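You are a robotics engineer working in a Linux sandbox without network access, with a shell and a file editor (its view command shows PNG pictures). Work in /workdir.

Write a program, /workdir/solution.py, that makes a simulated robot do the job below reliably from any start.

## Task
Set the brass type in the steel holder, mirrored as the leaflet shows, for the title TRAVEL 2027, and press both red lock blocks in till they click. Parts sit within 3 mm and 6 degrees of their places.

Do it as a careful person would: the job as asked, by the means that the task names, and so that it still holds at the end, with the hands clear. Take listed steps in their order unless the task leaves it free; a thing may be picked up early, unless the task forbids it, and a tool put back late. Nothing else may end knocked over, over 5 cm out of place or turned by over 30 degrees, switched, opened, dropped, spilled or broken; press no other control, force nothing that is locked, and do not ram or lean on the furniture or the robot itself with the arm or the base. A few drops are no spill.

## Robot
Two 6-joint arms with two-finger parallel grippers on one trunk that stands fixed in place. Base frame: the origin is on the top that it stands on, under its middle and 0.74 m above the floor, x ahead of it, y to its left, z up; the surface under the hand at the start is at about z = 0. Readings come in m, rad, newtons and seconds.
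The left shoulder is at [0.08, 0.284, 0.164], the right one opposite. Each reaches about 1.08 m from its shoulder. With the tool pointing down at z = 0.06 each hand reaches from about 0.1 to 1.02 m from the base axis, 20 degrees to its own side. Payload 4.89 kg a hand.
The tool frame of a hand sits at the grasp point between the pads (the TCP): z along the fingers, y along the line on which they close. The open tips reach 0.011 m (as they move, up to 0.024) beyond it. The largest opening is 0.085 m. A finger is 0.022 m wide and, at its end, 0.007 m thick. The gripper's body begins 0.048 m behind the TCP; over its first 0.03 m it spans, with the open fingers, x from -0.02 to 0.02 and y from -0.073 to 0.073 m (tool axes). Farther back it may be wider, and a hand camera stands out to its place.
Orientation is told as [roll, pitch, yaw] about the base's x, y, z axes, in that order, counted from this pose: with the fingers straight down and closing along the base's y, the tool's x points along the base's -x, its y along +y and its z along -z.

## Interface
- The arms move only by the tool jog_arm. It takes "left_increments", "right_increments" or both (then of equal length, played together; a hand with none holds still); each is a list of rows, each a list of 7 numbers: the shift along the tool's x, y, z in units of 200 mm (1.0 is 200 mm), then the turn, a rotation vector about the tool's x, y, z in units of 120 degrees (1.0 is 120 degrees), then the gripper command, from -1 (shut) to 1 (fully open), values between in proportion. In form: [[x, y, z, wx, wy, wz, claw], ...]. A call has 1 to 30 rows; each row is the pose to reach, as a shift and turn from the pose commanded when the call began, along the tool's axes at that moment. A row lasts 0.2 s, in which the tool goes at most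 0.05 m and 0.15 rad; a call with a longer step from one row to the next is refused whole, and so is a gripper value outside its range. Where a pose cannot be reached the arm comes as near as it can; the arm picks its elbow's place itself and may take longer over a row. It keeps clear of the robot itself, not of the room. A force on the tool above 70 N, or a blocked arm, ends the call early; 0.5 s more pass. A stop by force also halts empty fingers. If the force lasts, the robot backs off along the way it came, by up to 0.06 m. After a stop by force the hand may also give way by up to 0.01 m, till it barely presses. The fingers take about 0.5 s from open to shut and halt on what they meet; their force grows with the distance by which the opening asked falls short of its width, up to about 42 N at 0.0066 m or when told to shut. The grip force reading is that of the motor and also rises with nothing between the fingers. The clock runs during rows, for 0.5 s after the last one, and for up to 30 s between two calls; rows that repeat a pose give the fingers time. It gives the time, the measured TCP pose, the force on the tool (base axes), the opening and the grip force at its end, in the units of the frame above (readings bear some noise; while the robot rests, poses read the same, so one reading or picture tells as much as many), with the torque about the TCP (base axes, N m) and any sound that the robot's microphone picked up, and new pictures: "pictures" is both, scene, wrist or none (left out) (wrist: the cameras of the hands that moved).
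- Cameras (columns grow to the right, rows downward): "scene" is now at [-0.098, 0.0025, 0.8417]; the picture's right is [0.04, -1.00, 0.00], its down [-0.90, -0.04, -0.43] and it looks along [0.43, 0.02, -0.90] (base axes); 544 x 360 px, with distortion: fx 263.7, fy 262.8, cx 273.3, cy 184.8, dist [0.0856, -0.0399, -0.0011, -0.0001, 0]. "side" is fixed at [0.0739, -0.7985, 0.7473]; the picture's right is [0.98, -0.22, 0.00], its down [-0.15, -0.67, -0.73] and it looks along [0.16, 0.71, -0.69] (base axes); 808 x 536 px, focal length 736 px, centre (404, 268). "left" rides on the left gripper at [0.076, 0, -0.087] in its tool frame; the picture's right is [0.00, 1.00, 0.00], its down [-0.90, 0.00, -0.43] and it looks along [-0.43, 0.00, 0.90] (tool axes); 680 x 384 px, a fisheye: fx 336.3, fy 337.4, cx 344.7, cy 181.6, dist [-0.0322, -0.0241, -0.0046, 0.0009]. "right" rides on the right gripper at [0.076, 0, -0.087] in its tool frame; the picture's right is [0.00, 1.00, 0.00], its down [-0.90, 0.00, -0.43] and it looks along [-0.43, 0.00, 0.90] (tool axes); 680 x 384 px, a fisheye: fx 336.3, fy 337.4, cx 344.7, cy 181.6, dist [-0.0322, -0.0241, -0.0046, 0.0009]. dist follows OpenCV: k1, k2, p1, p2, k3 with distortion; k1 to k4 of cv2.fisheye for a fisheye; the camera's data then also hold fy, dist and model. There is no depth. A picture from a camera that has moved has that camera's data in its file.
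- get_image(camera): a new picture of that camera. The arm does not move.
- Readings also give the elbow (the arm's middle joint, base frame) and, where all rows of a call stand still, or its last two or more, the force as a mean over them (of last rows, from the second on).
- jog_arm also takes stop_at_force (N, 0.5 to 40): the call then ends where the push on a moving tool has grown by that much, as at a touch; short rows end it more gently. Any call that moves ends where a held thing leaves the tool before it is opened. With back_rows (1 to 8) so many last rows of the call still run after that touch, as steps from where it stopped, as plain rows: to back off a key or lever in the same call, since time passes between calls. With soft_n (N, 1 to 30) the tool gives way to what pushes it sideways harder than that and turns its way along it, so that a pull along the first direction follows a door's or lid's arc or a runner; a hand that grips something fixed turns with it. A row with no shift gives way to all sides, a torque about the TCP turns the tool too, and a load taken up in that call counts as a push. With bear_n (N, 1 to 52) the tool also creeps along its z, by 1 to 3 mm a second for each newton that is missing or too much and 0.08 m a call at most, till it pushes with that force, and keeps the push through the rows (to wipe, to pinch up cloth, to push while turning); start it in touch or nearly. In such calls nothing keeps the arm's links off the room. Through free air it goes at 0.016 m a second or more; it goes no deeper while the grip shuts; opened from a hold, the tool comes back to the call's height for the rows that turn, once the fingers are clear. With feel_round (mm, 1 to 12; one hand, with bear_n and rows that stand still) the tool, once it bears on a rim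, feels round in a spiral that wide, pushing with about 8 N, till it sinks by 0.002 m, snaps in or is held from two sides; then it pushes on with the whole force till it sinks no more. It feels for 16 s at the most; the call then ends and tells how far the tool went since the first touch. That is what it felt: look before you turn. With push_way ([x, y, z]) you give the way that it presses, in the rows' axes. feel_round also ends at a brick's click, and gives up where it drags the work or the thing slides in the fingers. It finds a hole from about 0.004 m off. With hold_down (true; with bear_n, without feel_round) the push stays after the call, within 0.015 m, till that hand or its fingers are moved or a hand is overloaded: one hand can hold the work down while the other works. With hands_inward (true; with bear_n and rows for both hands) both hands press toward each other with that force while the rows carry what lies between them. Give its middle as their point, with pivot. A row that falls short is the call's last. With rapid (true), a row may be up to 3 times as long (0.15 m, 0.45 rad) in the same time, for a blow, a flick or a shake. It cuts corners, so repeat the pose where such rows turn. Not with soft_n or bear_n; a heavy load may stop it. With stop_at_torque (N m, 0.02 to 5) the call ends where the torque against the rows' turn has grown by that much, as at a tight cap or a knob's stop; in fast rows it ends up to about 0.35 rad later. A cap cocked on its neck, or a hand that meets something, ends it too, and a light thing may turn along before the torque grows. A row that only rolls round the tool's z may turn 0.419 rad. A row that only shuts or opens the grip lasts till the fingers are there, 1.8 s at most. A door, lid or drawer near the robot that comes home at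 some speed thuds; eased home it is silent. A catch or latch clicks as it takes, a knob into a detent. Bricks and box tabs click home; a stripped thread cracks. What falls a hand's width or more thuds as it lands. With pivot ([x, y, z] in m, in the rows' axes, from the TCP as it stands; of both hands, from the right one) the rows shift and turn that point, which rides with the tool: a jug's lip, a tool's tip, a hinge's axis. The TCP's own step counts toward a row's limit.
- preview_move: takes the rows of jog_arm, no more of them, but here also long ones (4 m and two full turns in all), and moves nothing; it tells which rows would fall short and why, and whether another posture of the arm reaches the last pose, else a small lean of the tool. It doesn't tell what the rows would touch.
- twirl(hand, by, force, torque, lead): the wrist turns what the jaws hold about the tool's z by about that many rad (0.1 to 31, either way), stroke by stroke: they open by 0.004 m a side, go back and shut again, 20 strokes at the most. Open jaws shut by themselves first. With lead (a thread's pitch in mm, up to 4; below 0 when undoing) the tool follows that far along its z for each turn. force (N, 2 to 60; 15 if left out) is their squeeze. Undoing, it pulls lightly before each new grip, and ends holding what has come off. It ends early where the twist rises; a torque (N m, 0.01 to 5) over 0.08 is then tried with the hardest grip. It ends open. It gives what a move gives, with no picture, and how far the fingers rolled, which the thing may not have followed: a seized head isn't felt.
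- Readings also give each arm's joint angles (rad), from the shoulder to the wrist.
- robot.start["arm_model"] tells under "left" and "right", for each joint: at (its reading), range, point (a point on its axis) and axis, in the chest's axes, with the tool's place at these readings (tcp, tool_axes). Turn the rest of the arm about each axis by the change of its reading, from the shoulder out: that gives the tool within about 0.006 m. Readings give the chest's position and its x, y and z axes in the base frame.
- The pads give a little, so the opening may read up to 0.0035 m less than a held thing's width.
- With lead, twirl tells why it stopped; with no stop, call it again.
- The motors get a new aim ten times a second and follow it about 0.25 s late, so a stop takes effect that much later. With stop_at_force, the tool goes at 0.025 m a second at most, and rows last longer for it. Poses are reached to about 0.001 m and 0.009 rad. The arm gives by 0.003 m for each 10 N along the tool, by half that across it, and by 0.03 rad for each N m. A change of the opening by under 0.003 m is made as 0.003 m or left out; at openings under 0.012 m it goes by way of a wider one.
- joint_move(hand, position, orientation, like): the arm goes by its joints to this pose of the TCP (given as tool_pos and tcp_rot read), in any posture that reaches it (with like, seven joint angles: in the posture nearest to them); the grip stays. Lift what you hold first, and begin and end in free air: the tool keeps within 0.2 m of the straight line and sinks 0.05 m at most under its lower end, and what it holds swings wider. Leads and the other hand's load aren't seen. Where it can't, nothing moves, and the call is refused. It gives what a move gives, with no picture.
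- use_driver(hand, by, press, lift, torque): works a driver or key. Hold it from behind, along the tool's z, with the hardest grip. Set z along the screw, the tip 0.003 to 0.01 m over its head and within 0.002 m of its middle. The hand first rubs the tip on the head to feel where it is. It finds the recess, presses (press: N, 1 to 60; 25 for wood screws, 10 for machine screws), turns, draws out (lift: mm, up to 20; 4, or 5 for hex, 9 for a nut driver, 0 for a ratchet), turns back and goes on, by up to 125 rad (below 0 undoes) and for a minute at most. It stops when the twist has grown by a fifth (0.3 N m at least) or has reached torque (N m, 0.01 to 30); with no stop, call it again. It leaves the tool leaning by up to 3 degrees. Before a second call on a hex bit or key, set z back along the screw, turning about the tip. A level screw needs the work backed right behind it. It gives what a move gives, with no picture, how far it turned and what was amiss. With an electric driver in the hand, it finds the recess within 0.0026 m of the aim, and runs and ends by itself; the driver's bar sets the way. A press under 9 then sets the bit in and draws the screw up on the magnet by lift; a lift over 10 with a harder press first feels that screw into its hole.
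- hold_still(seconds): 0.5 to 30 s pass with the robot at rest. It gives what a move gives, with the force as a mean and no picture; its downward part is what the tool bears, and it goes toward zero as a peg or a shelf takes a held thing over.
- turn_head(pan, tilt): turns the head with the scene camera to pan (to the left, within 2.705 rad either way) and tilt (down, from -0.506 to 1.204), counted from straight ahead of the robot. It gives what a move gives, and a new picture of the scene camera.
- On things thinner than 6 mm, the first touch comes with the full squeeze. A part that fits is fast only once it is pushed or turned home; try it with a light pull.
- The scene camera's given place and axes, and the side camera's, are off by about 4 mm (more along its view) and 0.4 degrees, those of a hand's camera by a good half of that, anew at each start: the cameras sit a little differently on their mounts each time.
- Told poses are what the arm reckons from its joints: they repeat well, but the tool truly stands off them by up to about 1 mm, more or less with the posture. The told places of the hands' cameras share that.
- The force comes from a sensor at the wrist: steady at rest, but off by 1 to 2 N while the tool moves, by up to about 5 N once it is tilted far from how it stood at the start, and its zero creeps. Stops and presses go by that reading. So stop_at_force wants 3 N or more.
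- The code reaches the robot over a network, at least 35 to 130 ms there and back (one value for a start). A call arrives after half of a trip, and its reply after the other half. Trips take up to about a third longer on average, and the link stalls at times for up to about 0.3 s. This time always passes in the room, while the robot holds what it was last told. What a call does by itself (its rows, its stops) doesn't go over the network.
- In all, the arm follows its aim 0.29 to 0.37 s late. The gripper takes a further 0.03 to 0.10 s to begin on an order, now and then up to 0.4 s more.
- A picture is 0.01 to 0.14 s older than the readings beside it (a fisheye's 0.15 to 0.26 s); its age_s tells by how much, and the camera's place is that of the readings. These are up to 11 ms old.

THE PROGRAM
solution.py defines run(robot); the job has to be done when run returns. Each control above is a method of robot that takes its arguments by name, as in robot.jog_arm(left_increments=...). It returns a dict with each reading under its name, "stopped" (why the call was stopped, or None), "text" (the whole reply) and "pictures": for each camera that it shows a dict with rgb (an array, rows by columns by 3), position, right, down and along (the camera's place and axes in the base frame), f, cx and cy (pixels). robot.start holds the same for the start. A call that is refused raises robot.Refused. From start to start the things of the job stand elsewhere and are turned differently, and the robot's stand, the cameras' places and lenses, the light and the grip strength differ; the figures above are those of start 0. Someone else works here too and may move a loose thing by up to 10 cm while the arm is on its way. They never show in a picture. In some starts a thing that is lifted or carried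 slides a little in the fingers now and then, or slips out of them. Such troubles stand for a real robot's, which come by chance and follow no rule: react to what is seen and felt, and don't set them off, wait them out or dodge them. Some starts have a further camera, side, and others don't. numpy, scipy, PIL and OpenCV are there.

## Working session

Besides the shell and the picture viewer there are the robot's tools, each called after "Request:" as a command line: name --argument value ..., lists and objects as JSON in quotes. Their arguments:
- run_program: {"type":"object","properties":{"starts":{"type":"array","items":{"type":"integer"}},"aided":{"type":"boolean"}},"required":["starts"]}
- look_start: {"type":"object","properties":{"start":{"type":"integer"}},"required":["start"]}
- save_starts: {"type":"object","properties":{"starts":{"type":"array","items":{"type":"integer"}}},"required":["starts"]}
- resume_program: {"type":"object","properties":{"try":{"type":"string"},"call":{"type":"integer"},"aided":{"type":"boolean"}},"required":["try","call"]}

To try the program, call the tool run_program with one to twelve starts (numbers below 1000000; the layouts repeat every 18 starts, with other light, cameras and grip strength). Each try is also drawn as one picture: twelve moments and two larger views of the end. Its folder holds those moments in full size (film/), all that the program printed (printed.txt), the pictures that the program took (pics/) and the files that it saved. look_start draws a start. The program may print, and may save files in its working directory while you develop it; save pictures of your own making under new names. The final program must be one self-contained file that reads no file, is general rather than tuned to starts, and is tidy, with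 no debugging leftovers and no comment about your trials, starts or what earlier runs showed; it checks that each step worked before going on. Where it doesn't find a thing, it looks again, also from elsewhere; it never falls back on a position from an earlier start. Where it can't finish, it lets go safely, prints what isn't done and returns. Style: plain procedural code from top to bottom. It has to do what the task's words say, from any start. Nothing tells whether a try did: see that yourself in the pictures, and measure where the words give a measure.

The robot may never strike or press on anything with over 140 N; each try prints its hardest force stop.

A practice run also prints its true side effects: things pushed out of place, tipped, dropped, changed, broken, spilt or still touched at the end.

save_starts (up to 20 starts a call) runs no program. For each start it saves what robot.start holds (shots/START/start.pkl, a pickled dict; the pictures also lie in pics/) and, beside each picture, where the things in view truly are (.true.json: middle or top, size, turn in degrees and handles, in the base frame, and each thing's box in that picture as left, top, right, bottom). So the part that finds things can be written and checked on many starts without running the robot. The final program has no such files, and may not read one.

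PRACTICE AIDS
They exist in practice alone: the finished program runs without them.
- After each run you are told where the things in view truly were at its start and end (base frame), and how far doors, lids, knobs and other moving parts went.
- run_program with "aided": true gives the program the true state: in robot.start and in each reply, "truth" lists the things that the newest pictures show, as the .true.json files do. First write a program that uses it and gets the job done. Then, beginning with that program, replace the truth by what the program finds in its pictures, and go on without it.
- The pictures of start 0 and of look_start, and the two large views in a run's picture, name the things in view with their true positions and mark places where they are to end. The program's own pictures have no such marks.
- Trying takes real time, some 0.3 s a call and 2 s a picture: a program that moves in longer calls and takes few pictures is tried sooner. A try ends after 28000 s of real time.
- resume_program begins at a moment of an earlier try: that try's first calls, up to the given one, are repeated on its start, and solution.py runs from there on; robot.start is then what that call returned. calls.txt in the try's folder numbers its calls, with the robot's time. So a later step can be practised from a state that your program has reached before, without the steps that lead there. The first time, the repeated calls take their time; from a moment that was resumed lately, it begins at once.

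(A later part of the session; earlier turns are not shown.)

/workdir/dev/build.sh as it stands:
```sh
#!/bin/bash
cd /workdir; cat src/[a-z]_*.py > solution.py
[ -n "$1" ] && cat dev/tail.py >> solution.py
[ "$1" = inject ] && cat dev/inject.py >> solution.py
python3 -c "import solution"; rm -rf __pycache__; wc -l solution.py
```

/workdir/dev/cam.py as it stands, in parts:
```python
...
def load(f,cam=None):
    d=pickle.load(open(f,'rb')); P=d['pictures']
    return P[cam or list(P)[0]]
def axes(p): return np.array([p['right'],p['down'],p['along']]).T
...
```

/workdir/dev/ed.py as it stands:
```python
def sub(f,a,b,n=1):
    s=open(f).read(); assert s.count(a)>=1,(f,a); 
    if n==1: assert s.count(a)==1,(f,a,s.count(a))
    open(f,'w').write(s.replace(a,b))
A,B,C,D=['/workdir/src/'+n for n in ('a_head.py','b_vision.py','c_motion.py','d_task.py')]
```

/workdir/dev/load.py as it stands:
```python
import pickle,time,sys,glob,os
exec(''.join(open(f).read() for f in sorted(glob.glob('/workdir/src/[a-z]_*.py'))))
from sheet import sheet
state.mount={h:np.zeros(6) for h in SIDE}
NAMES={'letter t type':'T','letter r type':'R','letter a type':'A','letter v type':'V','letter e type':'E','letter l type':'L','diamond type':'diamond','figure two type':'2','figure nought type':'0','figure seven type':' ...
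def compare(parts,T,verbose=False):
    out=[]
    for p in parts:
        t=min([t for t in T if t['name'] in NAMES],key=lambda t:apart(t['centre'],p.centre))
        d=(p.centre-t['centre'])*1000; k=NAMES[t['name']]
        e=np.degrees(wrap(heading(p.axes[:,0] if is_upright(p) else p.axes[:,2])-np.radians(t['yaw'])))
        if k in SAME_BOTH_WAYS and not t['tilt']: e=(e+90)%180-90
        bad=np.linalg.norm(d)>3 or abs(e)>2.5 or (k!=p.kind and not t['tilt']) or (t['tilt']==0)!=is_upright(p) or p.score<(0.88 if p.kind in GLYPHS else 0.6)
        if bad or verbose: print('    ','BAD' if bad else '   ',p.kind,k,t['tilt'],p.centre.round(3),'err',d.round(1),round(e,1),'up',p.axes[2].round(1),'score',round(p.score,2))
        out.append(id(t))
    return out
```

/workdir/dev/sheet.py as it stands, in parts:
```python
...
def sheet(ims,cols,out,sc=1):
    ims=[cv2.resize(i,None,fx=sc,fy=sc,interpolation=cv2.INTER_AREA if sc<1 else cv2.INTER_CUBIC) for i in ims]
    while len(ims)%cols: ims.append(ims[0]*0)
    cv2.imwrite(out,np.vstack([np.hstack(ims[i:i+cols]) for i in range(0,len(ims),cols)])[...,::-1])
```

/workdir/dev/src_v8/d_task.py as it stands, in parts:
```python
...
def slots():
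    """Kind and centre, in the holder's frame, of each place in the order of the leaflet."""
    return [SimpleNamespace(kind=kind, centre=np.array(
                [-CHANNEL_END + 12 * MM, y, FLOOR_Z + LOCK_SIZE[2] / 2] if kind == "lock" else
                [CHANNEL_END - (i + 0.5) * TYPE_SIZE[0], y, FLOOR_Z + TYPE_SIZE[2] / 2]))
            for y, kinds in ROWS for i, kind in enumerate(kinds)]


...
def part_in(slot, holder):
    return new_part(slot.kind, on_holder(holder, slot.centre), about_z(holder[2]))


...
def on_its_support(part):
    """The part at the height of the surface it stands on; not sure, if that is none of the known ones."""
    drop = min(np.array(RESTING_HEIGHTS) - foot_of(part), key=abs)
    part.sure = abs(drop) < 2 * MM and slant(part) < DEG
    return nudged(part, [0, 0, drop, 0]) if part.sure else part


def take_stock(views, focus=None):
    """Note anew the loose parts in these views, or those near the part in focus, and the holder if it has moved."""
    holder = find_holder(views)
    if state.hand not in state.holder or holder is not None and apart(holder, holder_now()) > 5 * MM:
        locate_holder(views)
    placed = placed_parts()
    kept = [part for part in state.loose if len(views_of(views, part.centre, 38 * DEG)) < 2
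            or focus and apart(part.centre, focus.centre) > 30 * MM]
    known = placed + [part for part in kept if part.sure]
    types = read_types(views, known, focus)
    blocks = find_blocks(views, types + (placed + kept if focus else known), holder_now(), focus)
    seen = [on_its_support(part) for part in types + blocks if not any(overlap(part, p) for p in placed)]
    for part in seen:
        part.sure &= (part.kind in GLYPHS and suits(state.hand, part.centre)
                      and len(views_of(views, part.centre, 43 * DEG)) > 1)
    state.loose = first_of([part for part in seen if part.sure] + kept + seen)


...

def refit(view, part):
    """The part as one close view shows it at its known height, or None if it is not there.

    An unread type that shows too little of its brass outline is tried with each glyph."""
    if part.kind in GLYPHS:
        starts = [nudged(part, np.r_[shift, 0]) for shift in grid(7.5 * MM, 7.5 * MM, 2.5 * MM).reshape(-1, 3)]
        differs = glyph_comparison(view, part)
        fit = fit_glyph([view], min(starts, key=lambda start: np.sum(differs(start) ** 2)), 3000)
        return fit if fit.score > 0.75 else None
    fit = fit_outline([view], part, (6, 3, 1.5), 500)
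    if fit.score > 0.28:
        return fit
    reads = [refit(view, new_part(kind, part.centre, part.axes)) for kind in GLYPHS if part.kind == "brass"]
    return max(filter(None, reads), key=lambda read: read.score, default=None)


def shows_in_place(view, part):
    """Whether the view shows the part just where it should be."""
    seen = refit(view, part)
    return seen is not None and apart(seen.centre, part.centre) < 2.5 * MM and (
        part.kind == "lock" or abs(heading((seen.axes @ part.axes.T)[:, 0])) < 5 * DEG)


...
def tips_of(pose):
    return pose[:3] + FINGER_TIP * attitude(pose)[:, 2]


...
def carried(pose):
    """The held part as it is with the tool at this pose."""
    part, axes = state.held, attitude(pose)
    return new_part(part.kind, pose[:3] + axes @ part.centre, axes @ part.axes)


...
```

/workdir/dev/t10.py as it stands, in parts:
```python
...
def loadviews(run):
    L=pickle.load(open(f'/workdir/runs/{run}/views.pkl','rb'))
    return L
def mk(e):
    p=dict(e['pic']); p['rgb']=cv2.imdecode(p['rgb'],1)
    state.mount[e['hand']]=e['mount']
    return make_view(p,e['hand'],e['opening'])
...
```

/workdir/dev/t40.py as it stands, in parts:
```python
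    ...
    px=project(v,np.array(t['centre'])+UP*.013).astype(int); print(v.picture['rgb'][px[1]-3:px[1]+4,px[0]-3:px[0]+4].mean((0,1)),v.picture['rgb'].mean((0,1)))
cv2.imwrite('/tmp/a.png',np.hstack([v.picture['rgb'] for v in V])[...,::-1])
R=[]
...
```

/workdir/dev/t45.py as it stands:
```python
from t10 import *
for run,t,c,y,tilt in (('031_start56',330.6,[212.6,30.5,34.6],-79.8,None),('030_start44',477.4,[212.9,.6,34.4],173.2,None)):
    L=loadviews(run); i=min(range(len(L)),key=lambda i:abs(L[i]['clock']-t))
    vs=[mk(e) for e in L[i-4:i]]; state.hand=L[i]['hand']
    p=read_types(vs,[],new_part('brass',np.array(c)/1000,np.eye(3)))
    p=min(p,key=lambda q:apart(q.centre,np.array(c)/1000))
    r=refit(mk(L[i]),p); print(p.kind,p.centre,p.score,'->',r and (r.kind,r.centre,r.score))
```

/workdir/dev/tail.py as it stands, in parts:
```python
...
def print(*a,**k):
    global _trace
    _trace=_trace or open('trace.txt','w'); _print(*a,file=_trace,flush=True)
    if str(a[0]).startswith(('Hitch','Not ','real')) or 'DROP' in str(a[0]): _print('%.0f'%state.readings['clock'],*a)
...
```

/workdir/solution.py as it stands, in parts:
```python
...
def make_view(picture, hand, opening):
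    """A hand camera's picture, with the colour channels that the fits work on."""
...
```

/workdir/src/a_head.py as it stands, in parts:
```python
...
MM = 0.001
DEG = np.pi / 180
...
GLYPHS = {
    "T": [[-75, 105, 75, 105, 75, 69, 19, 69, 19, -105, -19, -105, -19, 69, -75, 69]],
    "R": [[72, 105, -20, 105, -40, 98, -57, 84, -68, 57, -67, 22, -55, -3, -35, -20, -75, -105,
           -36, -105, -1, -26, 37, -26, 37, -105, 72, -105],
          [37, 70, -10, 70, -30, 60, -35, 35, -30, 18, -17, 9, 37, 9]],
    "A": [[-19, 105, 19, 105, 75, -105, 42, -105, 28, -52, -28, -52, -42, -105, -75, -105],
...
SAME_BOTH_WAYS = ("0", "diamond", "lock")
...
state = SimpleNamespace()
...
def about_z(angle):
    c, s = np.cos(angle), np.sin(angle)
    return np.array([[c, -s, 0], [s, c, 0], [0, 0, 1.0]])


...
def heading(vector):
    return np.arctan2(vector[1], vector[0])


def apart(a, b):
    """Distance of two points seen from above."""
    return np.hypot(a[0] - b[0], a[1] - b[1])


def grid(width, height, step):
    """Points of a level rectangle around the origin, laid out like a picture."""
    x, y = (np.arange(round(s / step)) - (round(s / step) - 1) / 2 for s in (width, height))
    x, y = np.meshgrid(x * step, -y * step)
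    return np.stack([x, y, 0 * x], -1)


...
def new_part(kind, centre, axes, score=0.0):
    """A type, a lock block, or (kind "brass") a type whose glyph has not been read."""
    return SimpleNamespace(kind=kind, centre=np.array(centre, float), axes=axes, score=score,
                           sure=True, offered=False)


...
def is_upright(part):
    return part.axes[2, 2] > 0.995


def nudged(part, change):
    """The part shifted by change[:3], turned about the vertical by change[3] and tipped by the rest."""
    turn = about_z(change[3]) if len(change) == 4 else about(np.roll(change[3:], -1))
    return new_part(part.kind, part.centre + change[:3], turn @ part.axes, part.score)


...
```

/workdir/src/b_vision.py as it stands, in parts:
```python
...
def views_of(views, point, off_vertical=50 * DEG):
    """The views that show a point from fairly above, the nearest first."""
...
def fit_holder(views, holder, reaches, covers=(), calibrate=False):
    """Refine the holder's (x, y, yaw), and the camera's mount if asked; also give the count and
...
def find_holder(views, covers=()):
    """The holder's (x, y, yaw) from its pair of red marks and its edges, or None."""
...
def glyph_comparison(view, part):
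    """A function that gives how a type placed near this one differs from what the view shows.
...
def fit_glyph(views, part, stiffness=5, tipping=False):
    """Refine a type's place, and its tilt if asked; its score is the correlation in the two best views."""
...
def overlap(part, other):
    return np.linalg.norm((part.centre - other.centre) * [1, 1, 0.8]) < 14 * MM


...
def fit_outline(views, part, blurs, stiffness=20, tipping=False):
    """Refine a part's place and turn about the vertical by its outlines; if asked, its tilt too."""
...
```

```bash
cd /workdir && cp solution.py dev/final_v8.py && cat dev/t10.py; cat dev/sheet.py; ls runs/039_start213/pics/*.png | xargs -n1 basename | tr '\n' ' '; cat runs/039_start213/pics/022_right.json; dev/build.sh dev
```

```text
from load import *
import sys
def loadviews(run):
    L=pickle.load(open(f'/workdir/runs/{run}/views.pkl','rb'))
    return L
def mk(e):
    p=dict(e['pic']); p['rgb']=cv2.imdecode(p['rgb'],1)
    state.mount[e['hand']]=e['mount']
    return make_view(p,e['hand'],e['opening'])
if __name__=='__main__':
  for run in sys.argv[1:]:
    L=loadviews(run); n=0
    for i,e in enumerate(L):
        if e['held'] is not None and e['truth']:
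            state.held=e['held']; c=carried(e['pose'])
            T=e['truth']; T=T['things'] if isinstance(T,dict) else T
            ts=[t for t in T if t['name'] in NAMES]
            if not ts: continue
            t=min(ts,key=lambda t:np.linalg.norm(t['centre']-c.centre))
            v=mk(e); s=refit(v,c)
            A=attitude(e['pose'])
            print(run,i,e['hand'][0],round(e['clock'],1),c.kind,'truth-exp(tool)',((t['centre']-c.centre)@A*1000).round(1),'seen-exp(tool)',None if s is None else ((s.centre-c.centre)@A*1000).round(1),t['tilt'],'held',(e['held'].part.centre*1000).round(1), 'mount',(e['mount']*1000).round(1))
            n+=1
            if n>12: break
import pickle,sys,cv2,numpy as np
def sheet(ims,cols,out,sc=1):
    ims=[cv2.resize(i,None,fx=sc,fy=sc,interpolation=cv2.INTER_AREA if sc<1 else cv2.INTER_CUBIC) for i in ims]
    while len(ims)%cols: ims.append(ims[0]*0)
    cv2.imwrite(out,np.vstack([np.hstack(ims[i:i+cols]) for i in range(0,len(ims),cols)])[...,::-1])
000_left.png 000_right.png 000_scene.png 000_side.png 008_right.png 010_right.png 012_right.png 015_right.png 017_right.png 019_right.png 022_right.png 026_right.png 029_right.png 031_right.png 033_right.png 036_right.png 038_right.png 040_right.png 045_right.png 047_right.png 050_right.png 052_right.png 054_right.png 057_right.png 062_right.png 065_right.png 067_right.png 070_right.png 074_right.png 080_right.png 089_right.png 101_left.png 104_left.png 106_left.png 108_left.png 110_left.png 112_left.png 115_left.png 119_left.png 121_left.png 124_left.png 126_left.png 131_left.png 134_left.png 137_left.png 139_left.png 141_left.png 149_left.png 163_left.png 167_left.png 170_left.png 173_left.png 176_left.png 182_left.png 189_left.png 193_left.png 198_left.png 205_left.png 208_left.png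 210_left.png 212_left.png 214_left.png 216_left.png 219_left.png 221_left.png 235_right.png 237_right.png 239_right.png 241_right.png 243_right.png 245_right.png 247_right.png 260_left.png 263_left.png 265_left.png 267_left.png 269_left.png 271_left.png 286_right.png 288_right.png 290_right.png 293_right.png 295_right.png 297_right.png 311_left.png 313_left.png 315_left.png 317_left.png 319_left.png 321_left.png 323_left.png 325_left.png 338_right.png 340_right.png 342_right.png 344_right.png 347_right.png 349_right.png 351_right.png 353_right.png 366_left.png 368_left.png 370_left.png 372_left.png 374_left.png 376_left.png 379_left.png 381_left.png 395_right.png 397_right.png 399_right.png 401_right.png 403_right.png 405_right.png 407_right.png 409_right.png 422_left.png 424_left.png 426_left.png 428_left.png 431_left.png 433_left.png 435_left.png 437_left.png 439_left.png 441_left.png 443_left.png 456_right.png 458_right.png 460_right.png 462_right.png 464_right.png 466_right.png 468_right.png 481_left.png 483_left.png 485_left.png 487_left.png 489_left.png 491_left.png 496_left.png 498_left.png 501_left.png 503_left.png {"position": [0.2196, 0.2639, 0.2208], "right": [-1.0, -0.0016, -0.0013], "down": [-0.0021, 0.9027, 0.4302], "along": [0.0004, 0.4302, -0.9027], "f": 336.3, "cx": 344.7, "cy": 181.6, "fy": 337.4, "dist": [-0.0322, -0.0241, -0.0046, 0.0009], "model": "fisheye", "age_s": 0.192}1593 solution.py
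```

Request:
run_program --starts '[213]' --aided true

```text
start 213: the program ran to its end; ended at 832 s after 450 calls; force stops 0; side effects: none; picture: runs/040_start213/film.png
truly, at the start (base frame, m): steel type holder middle [0.208, 0.026, 0.015], turned 21.0 degrees; letter t type middle [0.221, 0.214, 0.02], turned -90.0 degrees; letter r type middle [0.22, -0.319, 0.012], turned -117.0 degrees; letter a type middle [0.159, 0.266, 0.02], turned -90.0 degrees; letter v type middle [0.221, -0.174, 0.02], turned -90.0 degrees; letter e type middle [0.212, 0.364, 0.012], turned 152.0 degrees; letter l type middle [0.143, -0.321, 0.012], turned 137.0 degrees; diamond type middle [0.121, -0.151, 0.012], turned -173.0 degrees; figure two type middle [0.159, 0.214, 0.02], turned -90.0 degrees; figure nought type middle [0.258, 0.257, 0.012], turned 3.0 degrees; figure two type middle [0.221, -0.122, 0.02], turned -90.0 degrees; figure seven type middle [0.117, -0.194, 0.012], turned 93.0 degrees; diamond type middle [0.221, 0.162, 0.02], turned -90.0 degrees; red lock block middle [0.159, 0.318, 0.021], turned -90.0 degrees; red lock block middle [0.159, -0.278, 0.021], turned -90.0 degrees; type leaflet middle [0.43, 0.022, 0.133], turned -89.0 degrees
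truly, at the end (base frame, m): steel type holder middle [0.208, 0.026, 0.015], turned 21.0 degrees; letter t type middle [0.263, 0.044, 0.03], turned 21.0 degrees; letter r type middle [0.246, 0.037, 0.03], turned 21.0 degrees; letter a type middle [0.229, 0.031, 0.03], turned 21.0 degrees; letter v type middle [0.212, 0.024, 0.03], turned 21.0 degrees; letter e type middle [0.195, 0.018, 0.03], turned 21.0 degrees; letter l type middle [0.178, 0.012, 0.03], turned 21.0 degrees; diamond type middle [0.278, 0.002, 0.03], turned -159.0 degrees; figure two type middle [0.228, -0.017, 0.03], turned 21.0 degrees; figure nought type middle [0.244, -0.01, 0.03], turned 21.0 degrees; figure two type middle [0.261, -0.004, 0.03], turned 21.0 degrees; figure seven type middle [0.211, -0.023, 0.03], turned 21.0 degrees; diamond type middle [0.194, -0.03, 0.03], turned 21.0 degrees; red lock block middle [0.158, 0.004, 0.031], turned 21.0 degrees; red lock block middle [0.174, -0.037, 0.031], turned 21.0 degrees
832 real 795.5630640983582
```

```bash
cd /workdir && cp dev/final_v8.py solution.py && cat > dev/t46.py <<'E'
from load import *
import json
def picview(run,name,opening=0.085):
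    d=json.load(open(f'/workdir/runs/{run}/pics/{name}.json'))
    p={k:(np.array(v) if isinstance(v,list) else v) for k,v in d.items()}
    p['rgb']=cv2.imread(f'/workdir/runs/{run}/pics/{name}.png')[...,::-1].copy()
    return make_view(p,name.split('_')[1],opening)
if __name__=='__main__':
    run='039_start213'
    names=sorted(os.path.basename(f)[:-4] for f in glob.glob(f'/workdir/runs/{run}/pics/*_left.png')+glob.glob(f'/workdir/runs/{run}/pics/*_right.png'))
    sel=[n for n in names if 100<int(n[:3])<200]
    ims=[]
    for n in sel:
        v=picview(run,n); im=v.picture['rgb'].copy(); cv2.putText(im,n,(5,25),0,.9,(255,255,0),2); ims.append(im)
        print(n,v.picture['position'])
    sheet(ims,4,'/tmp/a.png',.7)
E
cd dev && python3 t46.py
```

```text
101_left [0.2186 0.2156 0.2225]
104_left [0.2189 0.1355 0.2226]
106_left [0.2182 0.055  0.2221]
108_left [ 0.2185 -0.0246  0.2224]
110_left [ 0.2187 -0.1056  0.2233]
112_left [ 0.2184 -0.1841  0.222 ]
115_left [ 0.2188 -0.2649  0.2229]
119_left [2.569e-01 1.000e-04 1.837e-01]
121_left [0.2212 0.0605 0.2377]
124_left [0.1724 0.0082 0.1848]
126_left [ 0.2036 -0.055   0.2379]
131_left [ 0.2543 -0.2496  0.174 ]
134_left [ 0.2612 -0.3319  0.1842]
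137_left [ 0.2423 -0.2631  0.2377]
139_left [ 0.1804 -0.3024  0.1846]
141_left [ 0.1948 -0.37    0.2371]
149_left [ 0.2862 -0.4427  0.1745]
163_left [ 0.1453 -0.1852  0.1846]
167_left [ 0.1134 -0.0724  0.184 ]
170_left [-0.0052 -0.1037  0.1853]
173_left [ 0.0224 -0.2184  0.1845]
176_left [-0.0093 -0.1515  0.1748]
182_left [0.1665 0.0079 0.1846]
189_left [0.1708 0.0086 0.1752]
193_left [ 0.218  -0.101   0.1825]
198_left [0.2909 0.0552 0.1849]
```

View /tmp/a.png

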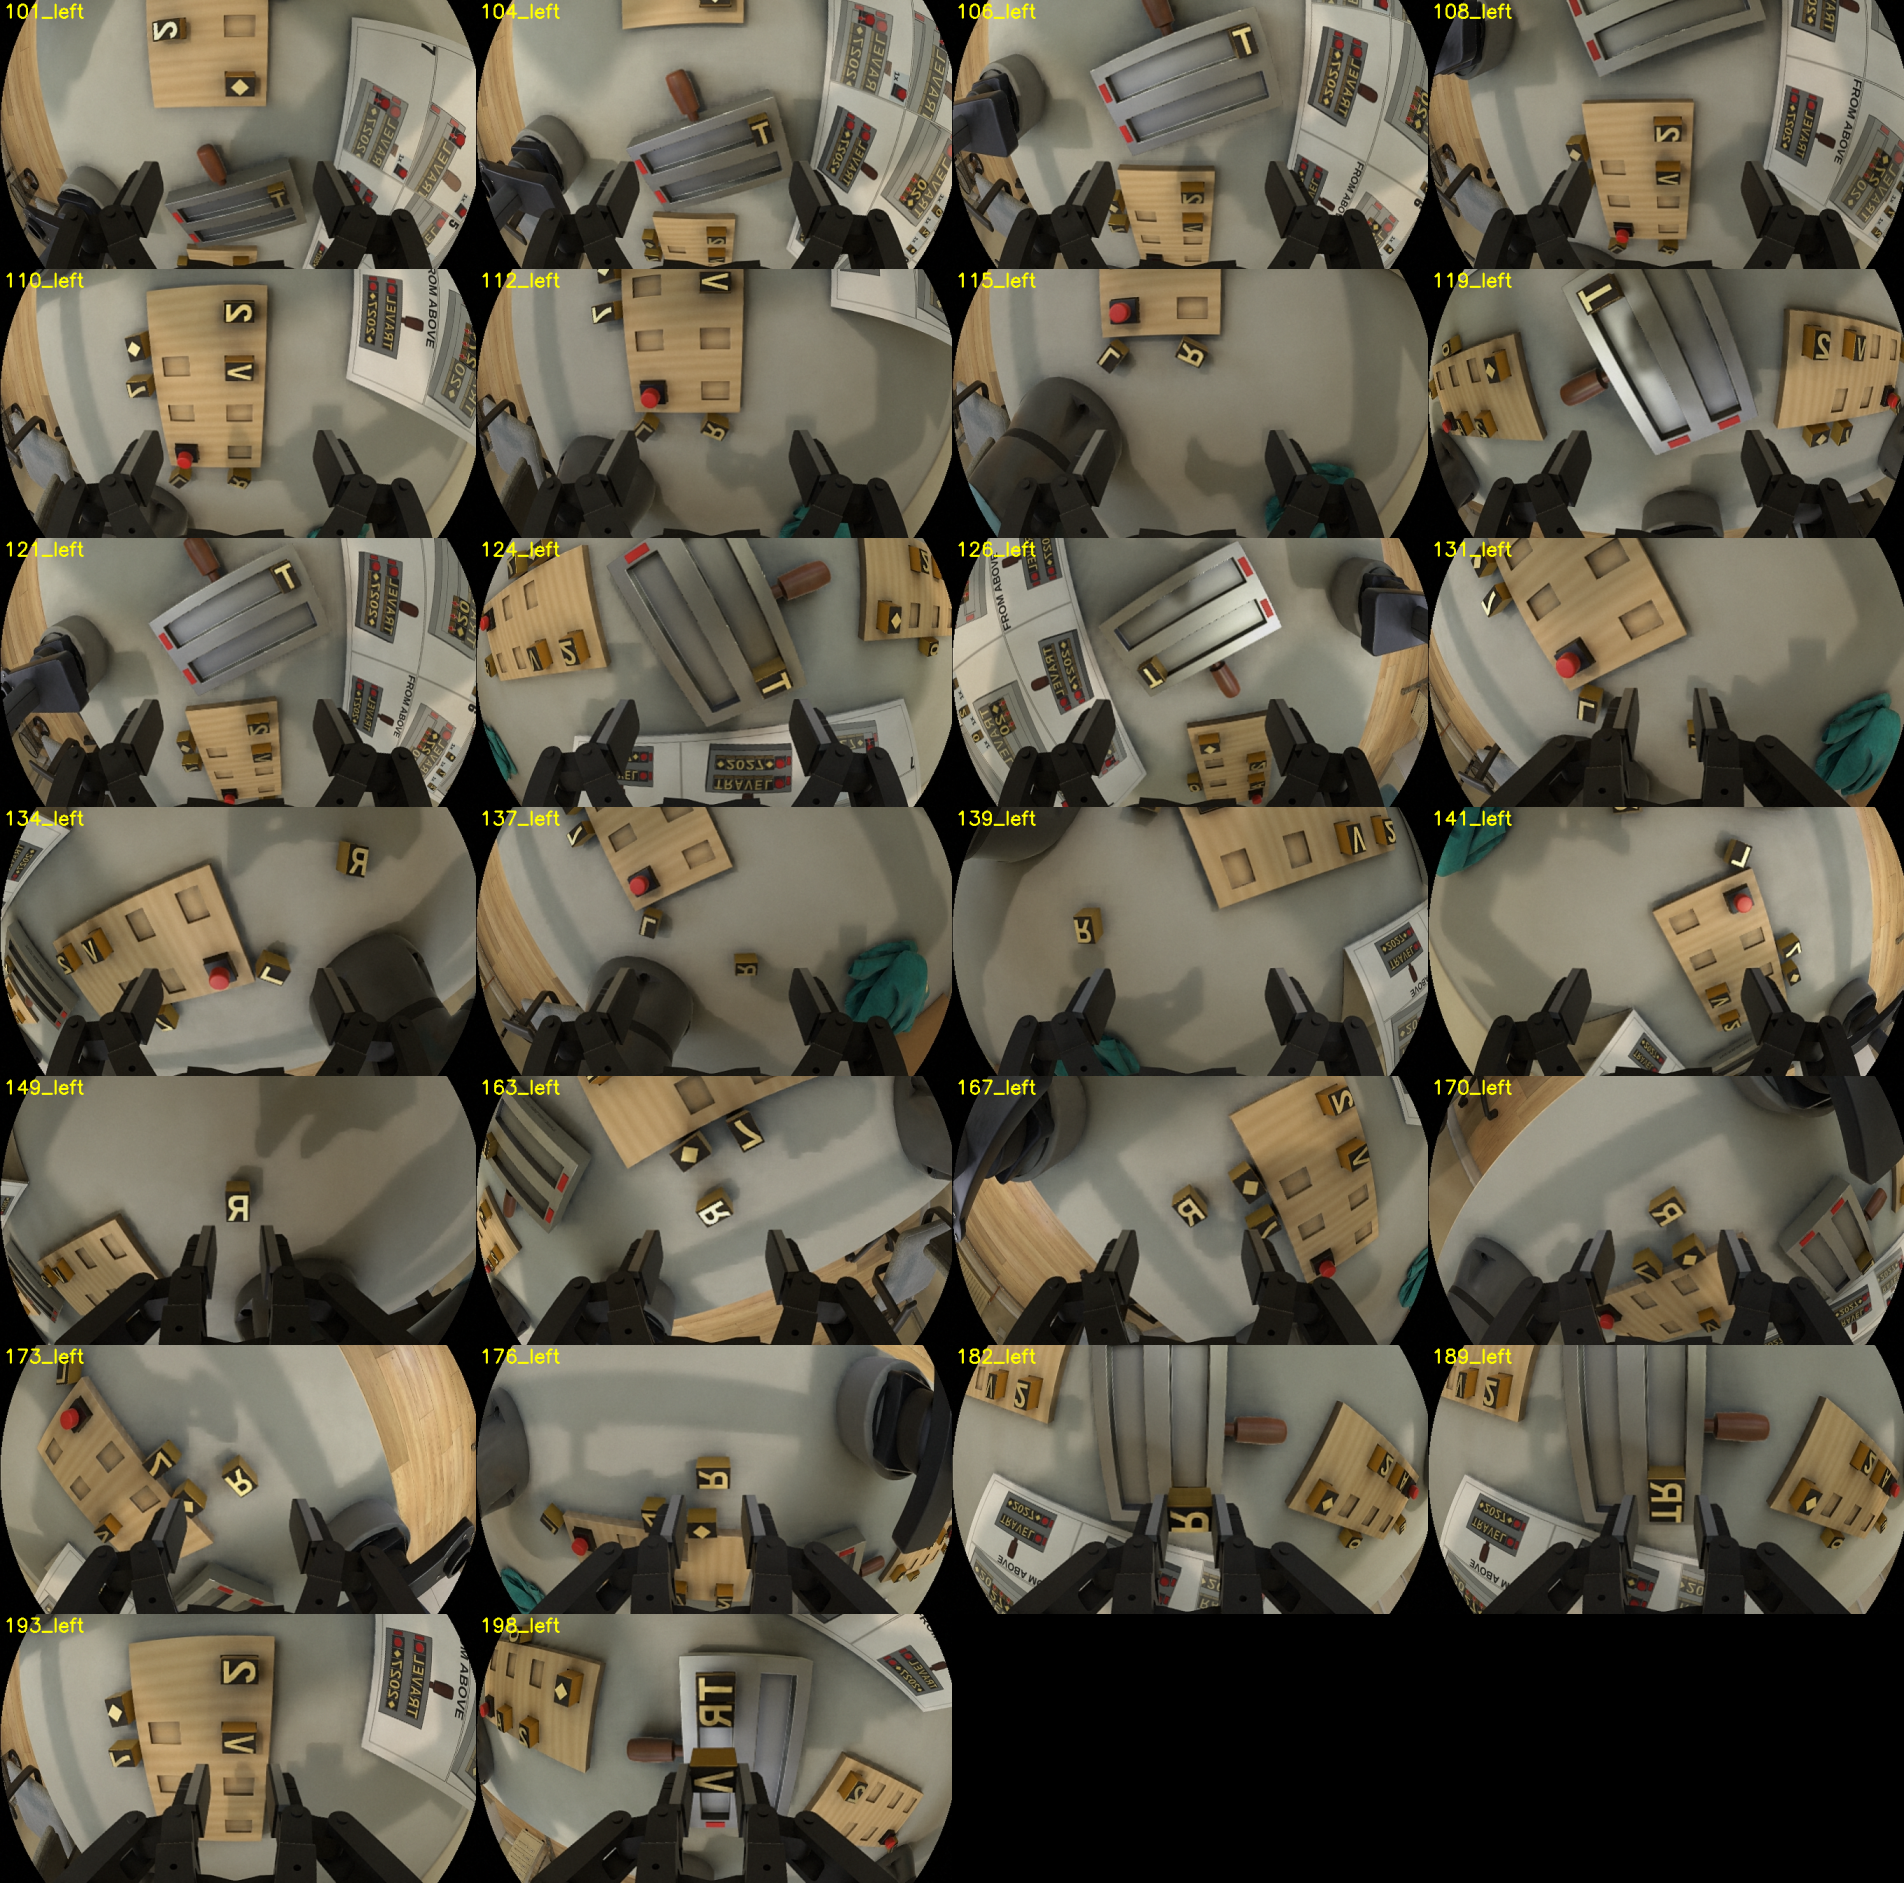

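```bash
cd /workdir/dev && cat > t47.py <<'E'
from t46 import *
run='039_start213'
def f(p): return '%s%s y%.0f s%.2f %s'%(p.kind,(p.centre*1000).round(1),np.degrees(heading(p.axes[:,0])),p.score,'' if p.sure else '?')
state.hand='left'; state.holder={}; state.loose=[]; 
V=lambda *n,o=.085:[picview(run,'%03d_left'%i,o) for i in n]
h=find_holder(V(104,106)); state.placed=slots()[:1]
fit=fit_holder(V(119,121,124,126),h,[6,4,3,2,1.2,1],[part_in(slots()[0],h)],True); state.holder['left']=fit.holder
print(fit,state.mount)
take_stock(V(101,104,106,108,110,112,115)); print([f(p) for p in state.loose])
state.loose=[p for p in state.loose if p.kind!='R']
take_stock(V(134,137,139,141)); print([f(p) for p in state.loose])
state.loose=[p for p in state.loose if p.kind!='R']
R=new_part('R',[.07,-.145,.0115],np.eye(3))
take_stock(V(163,167,170,173,o=.06),R); print([f(p) for p in state.loose])
v=V(193,o=.032)[0]
for k,y in (('V',-90),('A',90)):
    r=refit(v,new_part(k,[.221,-.174,.0195],about_z(y*DEG))); print(k,r and f(r))
E
python3 t47.py
```

```text
namespace(holder=array([0.21588706, 0.00257133, 0.36510556]), count=np.int64(385), share=np.float64(0.8932714617169374)) {'left': array([ 1.75602625e-03,  3.80007349e-05, -2.67149668e-03, -9.63478468e-04,
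        3.06816466e-03, -6.91138274e-07]), 'right': array([0., 0., 0., 0., 0., 0.])}
['diamond[ 119.6 -151.6   11.5] y8 s0.99 ', '7[ 115.  -195.    11.5] y93 s0.98 ', 'V[ 219.5 -174.4   19.5] y-90 s0.98 ', '2[ 219.6 -122.1   19.5] y-90 s0.97 ', 'R[ 218.5 -319.4   11.5] y-117 s0.95 ', 'diamond[219.5 162.1  23.5] y90 s1.00 ?', '2[157.1 213.4  19.5] y-90 s0.99 ?', 'L[ 139.5 -323.2    8.1] y137 s0.99 ?', 'lock[ 157.9 -278.    25. ] y90 s0.80 ?']
['R[ 216.4 -413.1   11.5] y-113 s0.98 ', 'A[ 218.6 -173.6   19.5] y90 s0.85 ', 'T[ 115.7 -196.1   11.5] y112 s0.84 ', 'diamond[ 119.6 -151.6   11.5] y8 s0.99 ', '2[ 219.6 -122.1   19.5] y-90 s0.97 ', 'diamond[219.5 162.1  23.5] y90 s1.00 ?', '2[157.1 213.4  19.5] y-90 s0.99 ?', 'L[ 141.3 -322.5   11.5] y137 s0.99 ?', 'lock[ 157.  -278.6   21. ] y89 s0.70 ?']
['R[  69.2 -145.3   11.5] y5 s0.97 ', 'A[ 218.6 -173.6   19.5] y90 s0.85 ', 'T[ 115.7 -196.1   11.5] y112 s0.84 ', 'diamond[ 119.6 -151.6   11.5] y8 s0.99 ', '2[ 219.6 -122.1   19.5] y-90 s0.97 ', 'diamond[219.5 162.1  23.5] y90 s1.00 ?', '2[157.1 213.4  19.5] y-90 s0.99 ?', 'L[ 141.3 -322.5   11.5] y137 s0.99 ?', 'lock[ 157.  -278.6   21. ] y89 s0.70 ?']
V V[ 219.5 -174.9   19.5] y-90 s0.99 
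A A[ 219.5 -175.    19.5] y90 s0.88 
```

```bash
cd /workdir/dev && nproc && cat > t48.py <<'E'
from t10 import *
from multiprocessing import Pool
cv2.setNumThreads(1)
def raw(view,part):
    starts = [nudged(part, np.r_[shift, 0]) for shift in grid(7.5 * MM, 7.5 * MM, 2.5 * MM).reshape(-1, 3)]
    differs = glyph_comparison(view, part)
    return fit_glyph([view], min(starts, key=lambda start: np.sum(differs(start) ** 2)), 3000)
def one(run):
    out=[]
    try: L=loadviews(run)
    except Exception as ex: return out
    for i,e in enumerate(L):
        T=e['truth']
        if not T: continue
        T=T['things'] if isinstance(T,dict) else T
        if e['opening']>.05: continue
        v=None
        for t in T:
            k=NAMES.get(t['name'])
            if k not in GLYPHS or t['tilt']: continue
            if apart(t['centre'],tips_of(e['pose']))>.012: continue
            v=v or mk(e)
            p=new_part(k,t['centre'],about_z(np.radians(t['yaw'])))
            if e['held'] is not None:
                state.held=e['held']; c=carried(e['pose'])
                if c.kind==k and is_upright(c): p=c
            t0=time.time()
            r=raw(v,p)
            riv=max((raw(v,new_part(kk,p.centre,p.axes@about_z(h))) for kk in GLYPHS for h in (0,np.pi) if kk!=k or (h and k not in SAME_BOTH_WAYS)),key=lambda q:q.score)
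            out.append((run,i,e['held'] is not None,k,r.score,riv.kind,riv.score,time.time()-t0))
    return out
if __name__=='__main__':
    runs=[os.path.basename(r) for pat in ('031','035','037','040') for r in sorted(glob.glob(f'/workdir/runs/{pat}_*'))]
    with Pool(os.cpu_count()) as P: R=sum(P.map(one,runs,1),[])
    pickle.dump(R,open('/tmp/riv.pkl','wb'))
    print(len(R),'time',np.mean([r[7] for r in R]))
    for held in (False,True):
        S=[r for r in R if r[2]==held]
        print('held',held,len(S),'score pct',np.percentile([r[4] for r in S],[0,1,5,50]).round(2),'margin',np.percentile([r[4]-r[6] for r in S],[0,1,5,50]).round(2))
        for r in sorted(S,key=lambda r:r[4]-r[6])[:14]: print('   ',r[0],r[1],r[3],round(r[4],2),r[5],round(r[6],2))
E
OMP_NUM_THREADS=1 OPENBLAS_NUM_THREADS=1 timeout 570 python3 t48.py
```

```text
2
1266 time 0.13360070410121297
held False 900 score pct [0.89 0.92 0.94 0.97] margin [0.05 0.07 0.08 0.28]
    031_start64 36 A 0.92 V 0.87
    031_start61 13 T 0.95 L 0.9
    035_start79 30 A 0.93 V 0.88
    031_start66 26 A 0.92 V 0.86
    037_start96 46 T 0.96 L 0.9
    031_start54 32 A 0.96 V 0.89
    037_start90 32 A 0.94 V 0.87
    035_start85 68 A 0.95 V 0.88
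    037_start89 37 A 0.94 V 0.87
    037_start100 37 A 0.94 V 0.88
    031_start66 21 A 0.93 V 0.87
    035_start83 19 T 0.97 L 0.9
    031_start52 13 T 0.97 L 0.9
    031_start70 28 A 0.97 V 0.9
held True 366 score pct [0.69 0.84 0.88 0.96] margin [0.05 0.06 0.07 0.27]
    037_start96 78 A 0.9 V 0.84
    035_start83 39 A 0.92 V 0.86
    031_start52 29 A 0.92 V 0.86
    035_start83 42 V 0.89 A 0.83
    035_start78 60 A 0.92 V 0.86
    037_start78 112 V 0.91 A 0.84
    031_start55 108 V 0.73 A 0.67
    037_start88 29 A 0.92 V 0.86
    037_start78 109 A 0.93 V 0.87
    037_start88 32 V 0.92 A 0.86
    035_start81 55 V 0.9 A 0.84
    031_start52 37 V 0.91 A 0.85
    031_start63 66 V 0.9 A 0.83
    035_start78 63 V 0.91 A 0.85
```

```bash
cd /workdir/dev && python3 - <<'E'
from ed import *
sub(D,'''    seen = [on_its_support(part) for part in types + blocks if not any(overlap(part, p) for p in placed)]''',
'''    seen = [on_its_support(part) for part in types + blocks if not any(overlap(part, p) for p in known)]''')
sub(D,'''def refit(view, part):
    """The part as one close view shows it at its known height, or None if it is not there.

    An unread type that shows too little of its brass outline is tried with each glyph."""
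    if part.kind in GLYPHS:
        starts = [nudged(part, np.r_[shift, 0]) for shift in grid(7.5 * MM, 7.5 * MM, 2.5 * MM).reshape(-1, 3)]
        differs = glyph_comparison(view, part)
        fit = fit_glyph([view], min(starts, key=lambda start: np.sum(differs(start) ** 2)), 3000)
        return fit if fit.score > 0.75 else None
    fit = fit_outline([view], part, (6, 3, 1.5), 500)
    if fit.score > 0.28:
        return fit
    reads = [refit(view, new_part(kind, part.centre, part.axes)) for kind in GLYPHS if part.kind == "brass"]
    return max(filter(None, reads), key=lambda read: read.score, default=None)
''','''def glyph_at(view, part, kind, turn=0.0):
    """How this glyph, turned so on the part's face, fits one close view."""
    part = new_part(kind, part.centre, part.axes @ about_z(turn))
    starts = [nudged(part, np.r_[shift, 0]) for shift in grid(7.5 * MM, 7.5 * MM, 2.5 * MM).reshape(-1, 3)]
    differs = glyph_comparison(view, part)
    return fit_glyph([view], min(starts, key=lambda start: np.sum(differs(start) ** 2)), 3000)


def refit(view, part):
    """The part as one close view shows it at its known height, or None if it is not there.

    A type's own glyph has to fit best of all, since a V upside down is much like an A.
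    An unread type that shows too little of its brass outline is tried with each glyph."""
    if part.kind in GLYPHS:
        fit = glyph_at(view, part, part.kind)
        ways = [(kind, 0) for kind in GLYPHS if kind != part.kind]
        ways += [(kind, np.pi) for kind in GLYPHS if kind not in SAME_BOTH_WAYS]
        return fit if fit.score > max(0.75, *(glyph_at(view, part, *way).score for way in ways)) else None
    fit = fit_outline([view], part, (6, 3, 1.5), 500)
    if fit.score > 0.28:
        return fit
    reads = [glyph_at(view, part, kind) for kind in GLYPHS if part.kind == "brass"]
    return max((read for read in reads if read.score > 0.75), key=lambda read: read.score, default=None)
''')
E
python3 t47.py; python3 t45.py
cat > t49.py <<'E'
from t10 import *
from multiprocessing import Pool
cv2.setNumThreads(1)
def one(run):
    L=loadviews(run); e=L[-1]; state.hand=e['hand']
    vs=[mk(x) for x in L[-4:]]
    T=e['truth']; T=T['things'] if isinstance(T,dict) else T
    H=[t for t in T if 'holder' in t['name']]
    if not H: return run,'noholder'
    h=np.r_[H[0]['centre'][:2],np.radians(H[0]['yaw'])]
    ps=[part_in(s,h) for s in slots()]
    h=fit_holder(vs,h,[3,2,1.2],ps).holder; ps=[part_in(s,h) for s in slots()]
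    return run,[sum(bool(shows_in_place(v,p)) for v in views_of(vs,p.centre)) for p in ps]
if __name__=='__main__':
    runs=[os.path.basename(r) for pat in ('035','037','040') for r in sorted(glob.glob(f'/workdir/runs/{pat}_*'))]
    with Pool(2) as P:
        for r in P.map(one,runs,1): print(r)
E
OMP_NUM_THREADS=1 OPENBLAS_NUM_THREADS=1 timeout 500 python3 t49.py
```

```text
namespace(holder=array([0.21588706, 0.00257133, 0.36510556]), count=np.int64(385), share=np.float64(0.8932714617169374)) {'left': array([ 1.75602625e-03,  3.80007349e-05, -2.67149668e-03, -9.63478468e-04,
        3.06816466e-03, -6.91138274e-07]), 'right': array([0., 0., 0., 0., 0., 0.])}
['diamond[ 119.6 -151.6   11.5] y8 s0.99 ', '7[ 115.  -195.    11.5] y93 s0.98 ', 'V[ 219.5 -174.4   19.5] y-90 s0.98 ', '2[ 219.6 -122.1   19.5] y-90 s0.97 ', 'R[ 218.5 -319.4   11.5] y-117 s0.95 ', 'diamond[219.5 162.1  23.5] y90 s1.00 ?', '2[157.1 213.4  19.5] y-90 s0.99 ?', 'L[ 139.5 -323.2    8.1] y137 s0.99 ?', 'lock[ 157.9 -278.    25. ] y90 s0.80 ?']
['R[ 216.4 -413.1   11.5] y-113 s0.98 ', 'diamond[ 119.6 -151.6   11.5] y8 s0.99 ', '7[ 115.  -195.    11.5] y93 s0.98 ', 'V[ 219.5 -174.4   19.5] y-90 s0.98 ', '2[ 219.6 -122.1   19.5] y-90 s0.97 ', 'diamond[219.5 162.1  23.5] y90 s1.00 ?', '2[157.1 213.4  19.5] y-90 s0.99 ?', 'L[ 141.3 -322.5   11.5] y137 s0.99 ?', 'lock[ 157.  -278.6   21. ] y89 s0.70 ?']
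['R[  69.2 -145.3   11.5] y5 s0.97 ', 'diamond[ 119.6 -151.6   11.5] y8 s0.99 ', '7[ 115.  -195.    11.5] y93 s0.98 ', 'V[ 219.5 -174.4   19.5] y-90 s0.98 ', '2[ 219.6 -122.1   19.5] y-90 s0.97 ', 'diamond[219.5 162.1  23.5] y90 s1.00 ?', '2[157.1 213.4  19.5] y-90 s0.99 ?', 'L[ 141.3 -322.5   11.5] y137 s0.99 ?', 'lock[ 157.  -278.6   21. ] y89 s0.70 ?']
V V[ 219.5 -174.9   19.5] y-90 s0.99 
A None
brass [0.21259618 0.03055055 0.03462248] 0.9723439 -> ('V', array([0.21268218, 0.03047974, 0.03462245]), np.float32(0.99148077))
brass [0.21287134 0.00056096 0.03440555] 0.95454264 -> ('L', array([0.21269705, 0.00063466, 0.03440564]), np.float32(0.99415565))
('035_start71', [0, 0, 0, 0, 0, 0, 0, 0, 0, 0, 0, 0, 0, 0])
('035_start73', [0, 0, 0, 0, 0, 0, 0, 0, 0, 0, 0, 0, 0, 0])
('035_start74', [0, 0, 0, 0, 0, 0, 0, 0, 0, 0, 0, 0, 0, 0])
('035_start75', [0, 0, 0, 0, 0, 0, 0, 0, 0, 0, 0, 0, 0, 0])
('035_start76', [0, 0, 0, 0, 0, 0, 0, 0, 0, 0, 0, 0, 0, 0])
('035_start77', [0, 0, 0, 0, 0, 0, 0, 0, 0, 0, 0, 0, 0, 0])
('035_start78', [0, 0, 0, 0, 0, 0, 0, 0, 0, 0, 0, 0, 0, 0])
('035_start79', [0, 0, 0, 0, 0, 0, 0, 0, 0, 0, 0, 0, 0, 0])
('035_start81', [0, 0, 0, 0, 0, 0, 0, 0, 0, 0, 0, 0, 0, 0])
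('035_start82', [0, 0, 0, 0, 0, 0, 0, 0, 0, 0, 0, 0, 0, 0])
('035_start83', [0, 0, 0, 0, 0, 0, 0, 0, 0, 0, 0, 0, 0, 0])
('035_start85', [0, 0, 0, 0, 0, 0, 0, 0, 0, 0, 0, 0, 0, 0])
('037_start100', [0, 0, 0, 0, 0, 0, 0, 0, 0, 0, 0, 0, 0, 0])
('037_start78', [0, 0, 0, 0, 0, 0, 0, 0, 0, 0, 0, 0, 0, 0])
('037_start84', [0, 0, 0, 0, 0, 0, 0, 0, 0, 0, 0, 0, 0, 0])
('037_start86', [0, 0, 0, 0, 0, 0, 0, 0, 0, 0, 0, 0, 0, 0])
('037_start87', [0, 0, 0, 0, 0, 0, 0, 0, 0, 0, 0, 0, 0, 0])
('037_start88', [0, 0, 0, 0, 0, 0, 0, 0, 0, 0, 0, 0, 0, 0])
('037_start89', [0, 0, 0, 0, 0, 0, 0, 0, 0, 0, 0, 0, 0, 0])
('037_start90', [0, 0, 0, 0, 0, 0, 0, 0, 0, 0, 0, 0, 0, 0])
('037_start91', [0, 0, 0, 0, 0, 0, 0, 0, 0, 0, 0, 0, 0, 0])
('037_start96', [0, 0, 0, 0, 0, 0, 0, 0, 0, 0, 0, 0, 0, 0])
('037_start98', [0, 0, 0, 0, 0, 0, 0, 0, 0, 0, 0, 0, 0, 0])
('037_start99', [0, 0, 0, 0, 0, 0, 0, 0, 0, 0, 0, 0, 0, 0])
('040_start213', [0, 0, 0, 0, 0, 0, 0, 0, 0, 0, 0, 0, 0, 0])
```

```bash
cd /workdir/dev && python3 - <<'E'
s=open('t49.py').read()
s=s.replace("h=np.r_[H[0]['centre'][:2],np.radians(H[0]['yaw'])]","h=find_holder(vs)\n    if h is None: h=np.r_[(H[0]['centre']-about_z(np.radians(H[0]['yaw']))[:,1]*.025)[:2],np.radians(H[0]['yaw'])]")
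open('t49.py','w').write(s)
E
OMP_NUM_THREADS=1 OPENBLAS_NUM_THREADS=1 timeout 560 python3 t49.py
```

```text
('035_start71', [4, 4, 4, 4, 4, 4, 4, 4, 4, 4, 4, 4, 4, 2])
('035_start73', [4, 4, 4, 4, 4, 4, 4, 4, 4, 4, 4, 4, 4, 3])
('035_start74', [4, 4, 4, 4, 4, 4, 4, 4, 4, 4, 4, 4, 4, 3])
('035_start75', [3, 4, 4, 4, 4, 4, 3, 4, 4, 4, 4, 4, 4, 2])
('035_start76', [4, 4, 4, 4, 4, 4, 3, 4, 4, 4, 4, 4, 4, 4])
('035_start77', [4, 4, 4, 4, 4, 4, 4, 4, 4, 4, 4, 4, 4, 3])
('035_start78', [4, 4, 4, 4, 4, 0, 0, 0, 0, 0, 0, 0, 0, 1])
('035_start79', [4, 4, 4, 4, 4, 4, 4, 4, 4, 4, 4, 4, 4, 4])
('035_start81', [4, 4, 4, 4, 4, 4, 2, 3, 3, 3, 4, 4, 4, 2])
('035_start82', [4, 4, 4, 4, 4, 4, 3, 4, 4, 4, 4, 4, 4, 4])
('035_start83', [4, 4, 4, 4, 4, 4, 4, 4, 4, 4, 4, 4, 4, 3])
('035_start85', [4, 4, 4, 4, 4, 4, 3, 4, 4, 4, 4, 4, 4, 3])
('037_start100', [4, 4, 4, 4, 4, 4, 4, 4, 4, 4, 4, 4, 4, 3])
('037_start78', [4, 4, 4, 4, 4, 4, 2, 4, 4, 4, 4, 4, 4, 3])
('037_start84', [4, 4, 4, 4, 4, 4, 4, 4, 4, 4, 4, 4, 4, 3])
('037_start86', [4, 4, 4, 4, 4, 4, 3, 4, 4, 4, 4, 4, 4, 4])
('037_start87', [4, 4, 4, 4, 4, 4, 4, 4, 4, 4, 4, 4, 4, 3])
('037_start88', [4, 4, 4, 4, 4, 4, 2, 4, 4, 4, 4, 4, 4, 4])
('037_start89', [4, 4, 4, 4, 4, 4, 4, 4, 4, 4, 4, 4, 4, 3])
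('037_start90', [4, 4, 4, 4, 4, 4, 4, 4, 4, 4, 4, 4, 4, 3])
('037_start91', [4, 4, 4, 4, 4, 4, 4, 4, 4, 4, 4, 4, 4, 3])
('037_start96', [4, 4, 4, 4, 4, 4, 2, 4, 4, 4, 4, 4, 4, 4])
('037_start98', [4, 4, 4, 4, 4, 4, 3, 4, 4, 4, 4, 4, 4, 4])
('037_start99', [4, 4, 4, 4, 4, 4, 4, 4, 4, 4, 4, 4, 4, 3])
('040_start213', [4, 4, 4, 4, 4, 4, 4, 4, 4, 4, 4, 4, 4, 3])
```

```bash
cd /workdir && dev/build.sh && cp -r src dev/src_v9 && md5sum solution.py && diff dev/final_v8.py solution.py
```

```text
1542 solution.py
1cb8ceec46de69abcd5e3826cb836350  solution.py
1015c1015
<     seen = [on_its_support(part) for part in types + blocks if not any(overlap(part, p) for p in placed)]
---
>     seen = [on_its_support(part) for part in types + blocks if not any(overlap(part, p) for p in known)]
1047a1048,1055
> def glyph_at(view, part, kind, turn=0.0):
>     """How this glyph, turned so on the part's face, fits one close view."""
>     part = new_part(kind, part.centre, part.axes @ about_z(turn))
>     starts = [nudged(part, np.r_[shift, 0]) for shift in grid(7.5 * MM, 7.5 * MM, 2.5 * MM).reshape(-1, 3)]
>     differs = glyph_comparison(view, part)
>     return fit_glyph([view], min(starts, key=lambda start: np.sum(differs(start) ** 2)), 3000)
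> 
> 
1050a1059
>     A type's own glyph has to fit best of all, since a V upside down is much like an A.
1053,1056c1062,1065
<         starts = [nudged(part, np.r_[shift, 0]) for shift in grid(7.5 * MM, 7.5 * MM, 2.5 * MM).reshape(-1, 3)]
<         differs = glyph_comparison(view, part)
<         fit = fit_glyph([view], min(starts, key=lambda start: np.sum(differs(start) ** 2)), 3000)
<         return fit if fit.score > 0.75 else None
---
>         fit = glyph_at(view, part, part.kind)
>         ways = [(kind, 0) for kind in GLYPHS if kind != part.kind]
>         ways += [(kind, np.pi) for kind in GLYPHS if kind not in SAME_BOTH_WAYS]
>         return fit if fit.score > max(0.75, *(glyph_at(view, part, *way).score for way in ways)) else None
1060,1061c1069,1070
<     reads = [refit(view, new_part(kind, part.centre, part.axes)) for kind in GLYPHS if part.kind == "brass"]
<     return max(filter(None, reads), key=lambda read: read.score, default=None)
---
>     reads = [glyph_at(view, part, kind) for kind in GLYPHS if part.kind == "brass"]
>     return max((read for read in reads if read.score > 0.75), key=lambda read: read.score, default=None)
```

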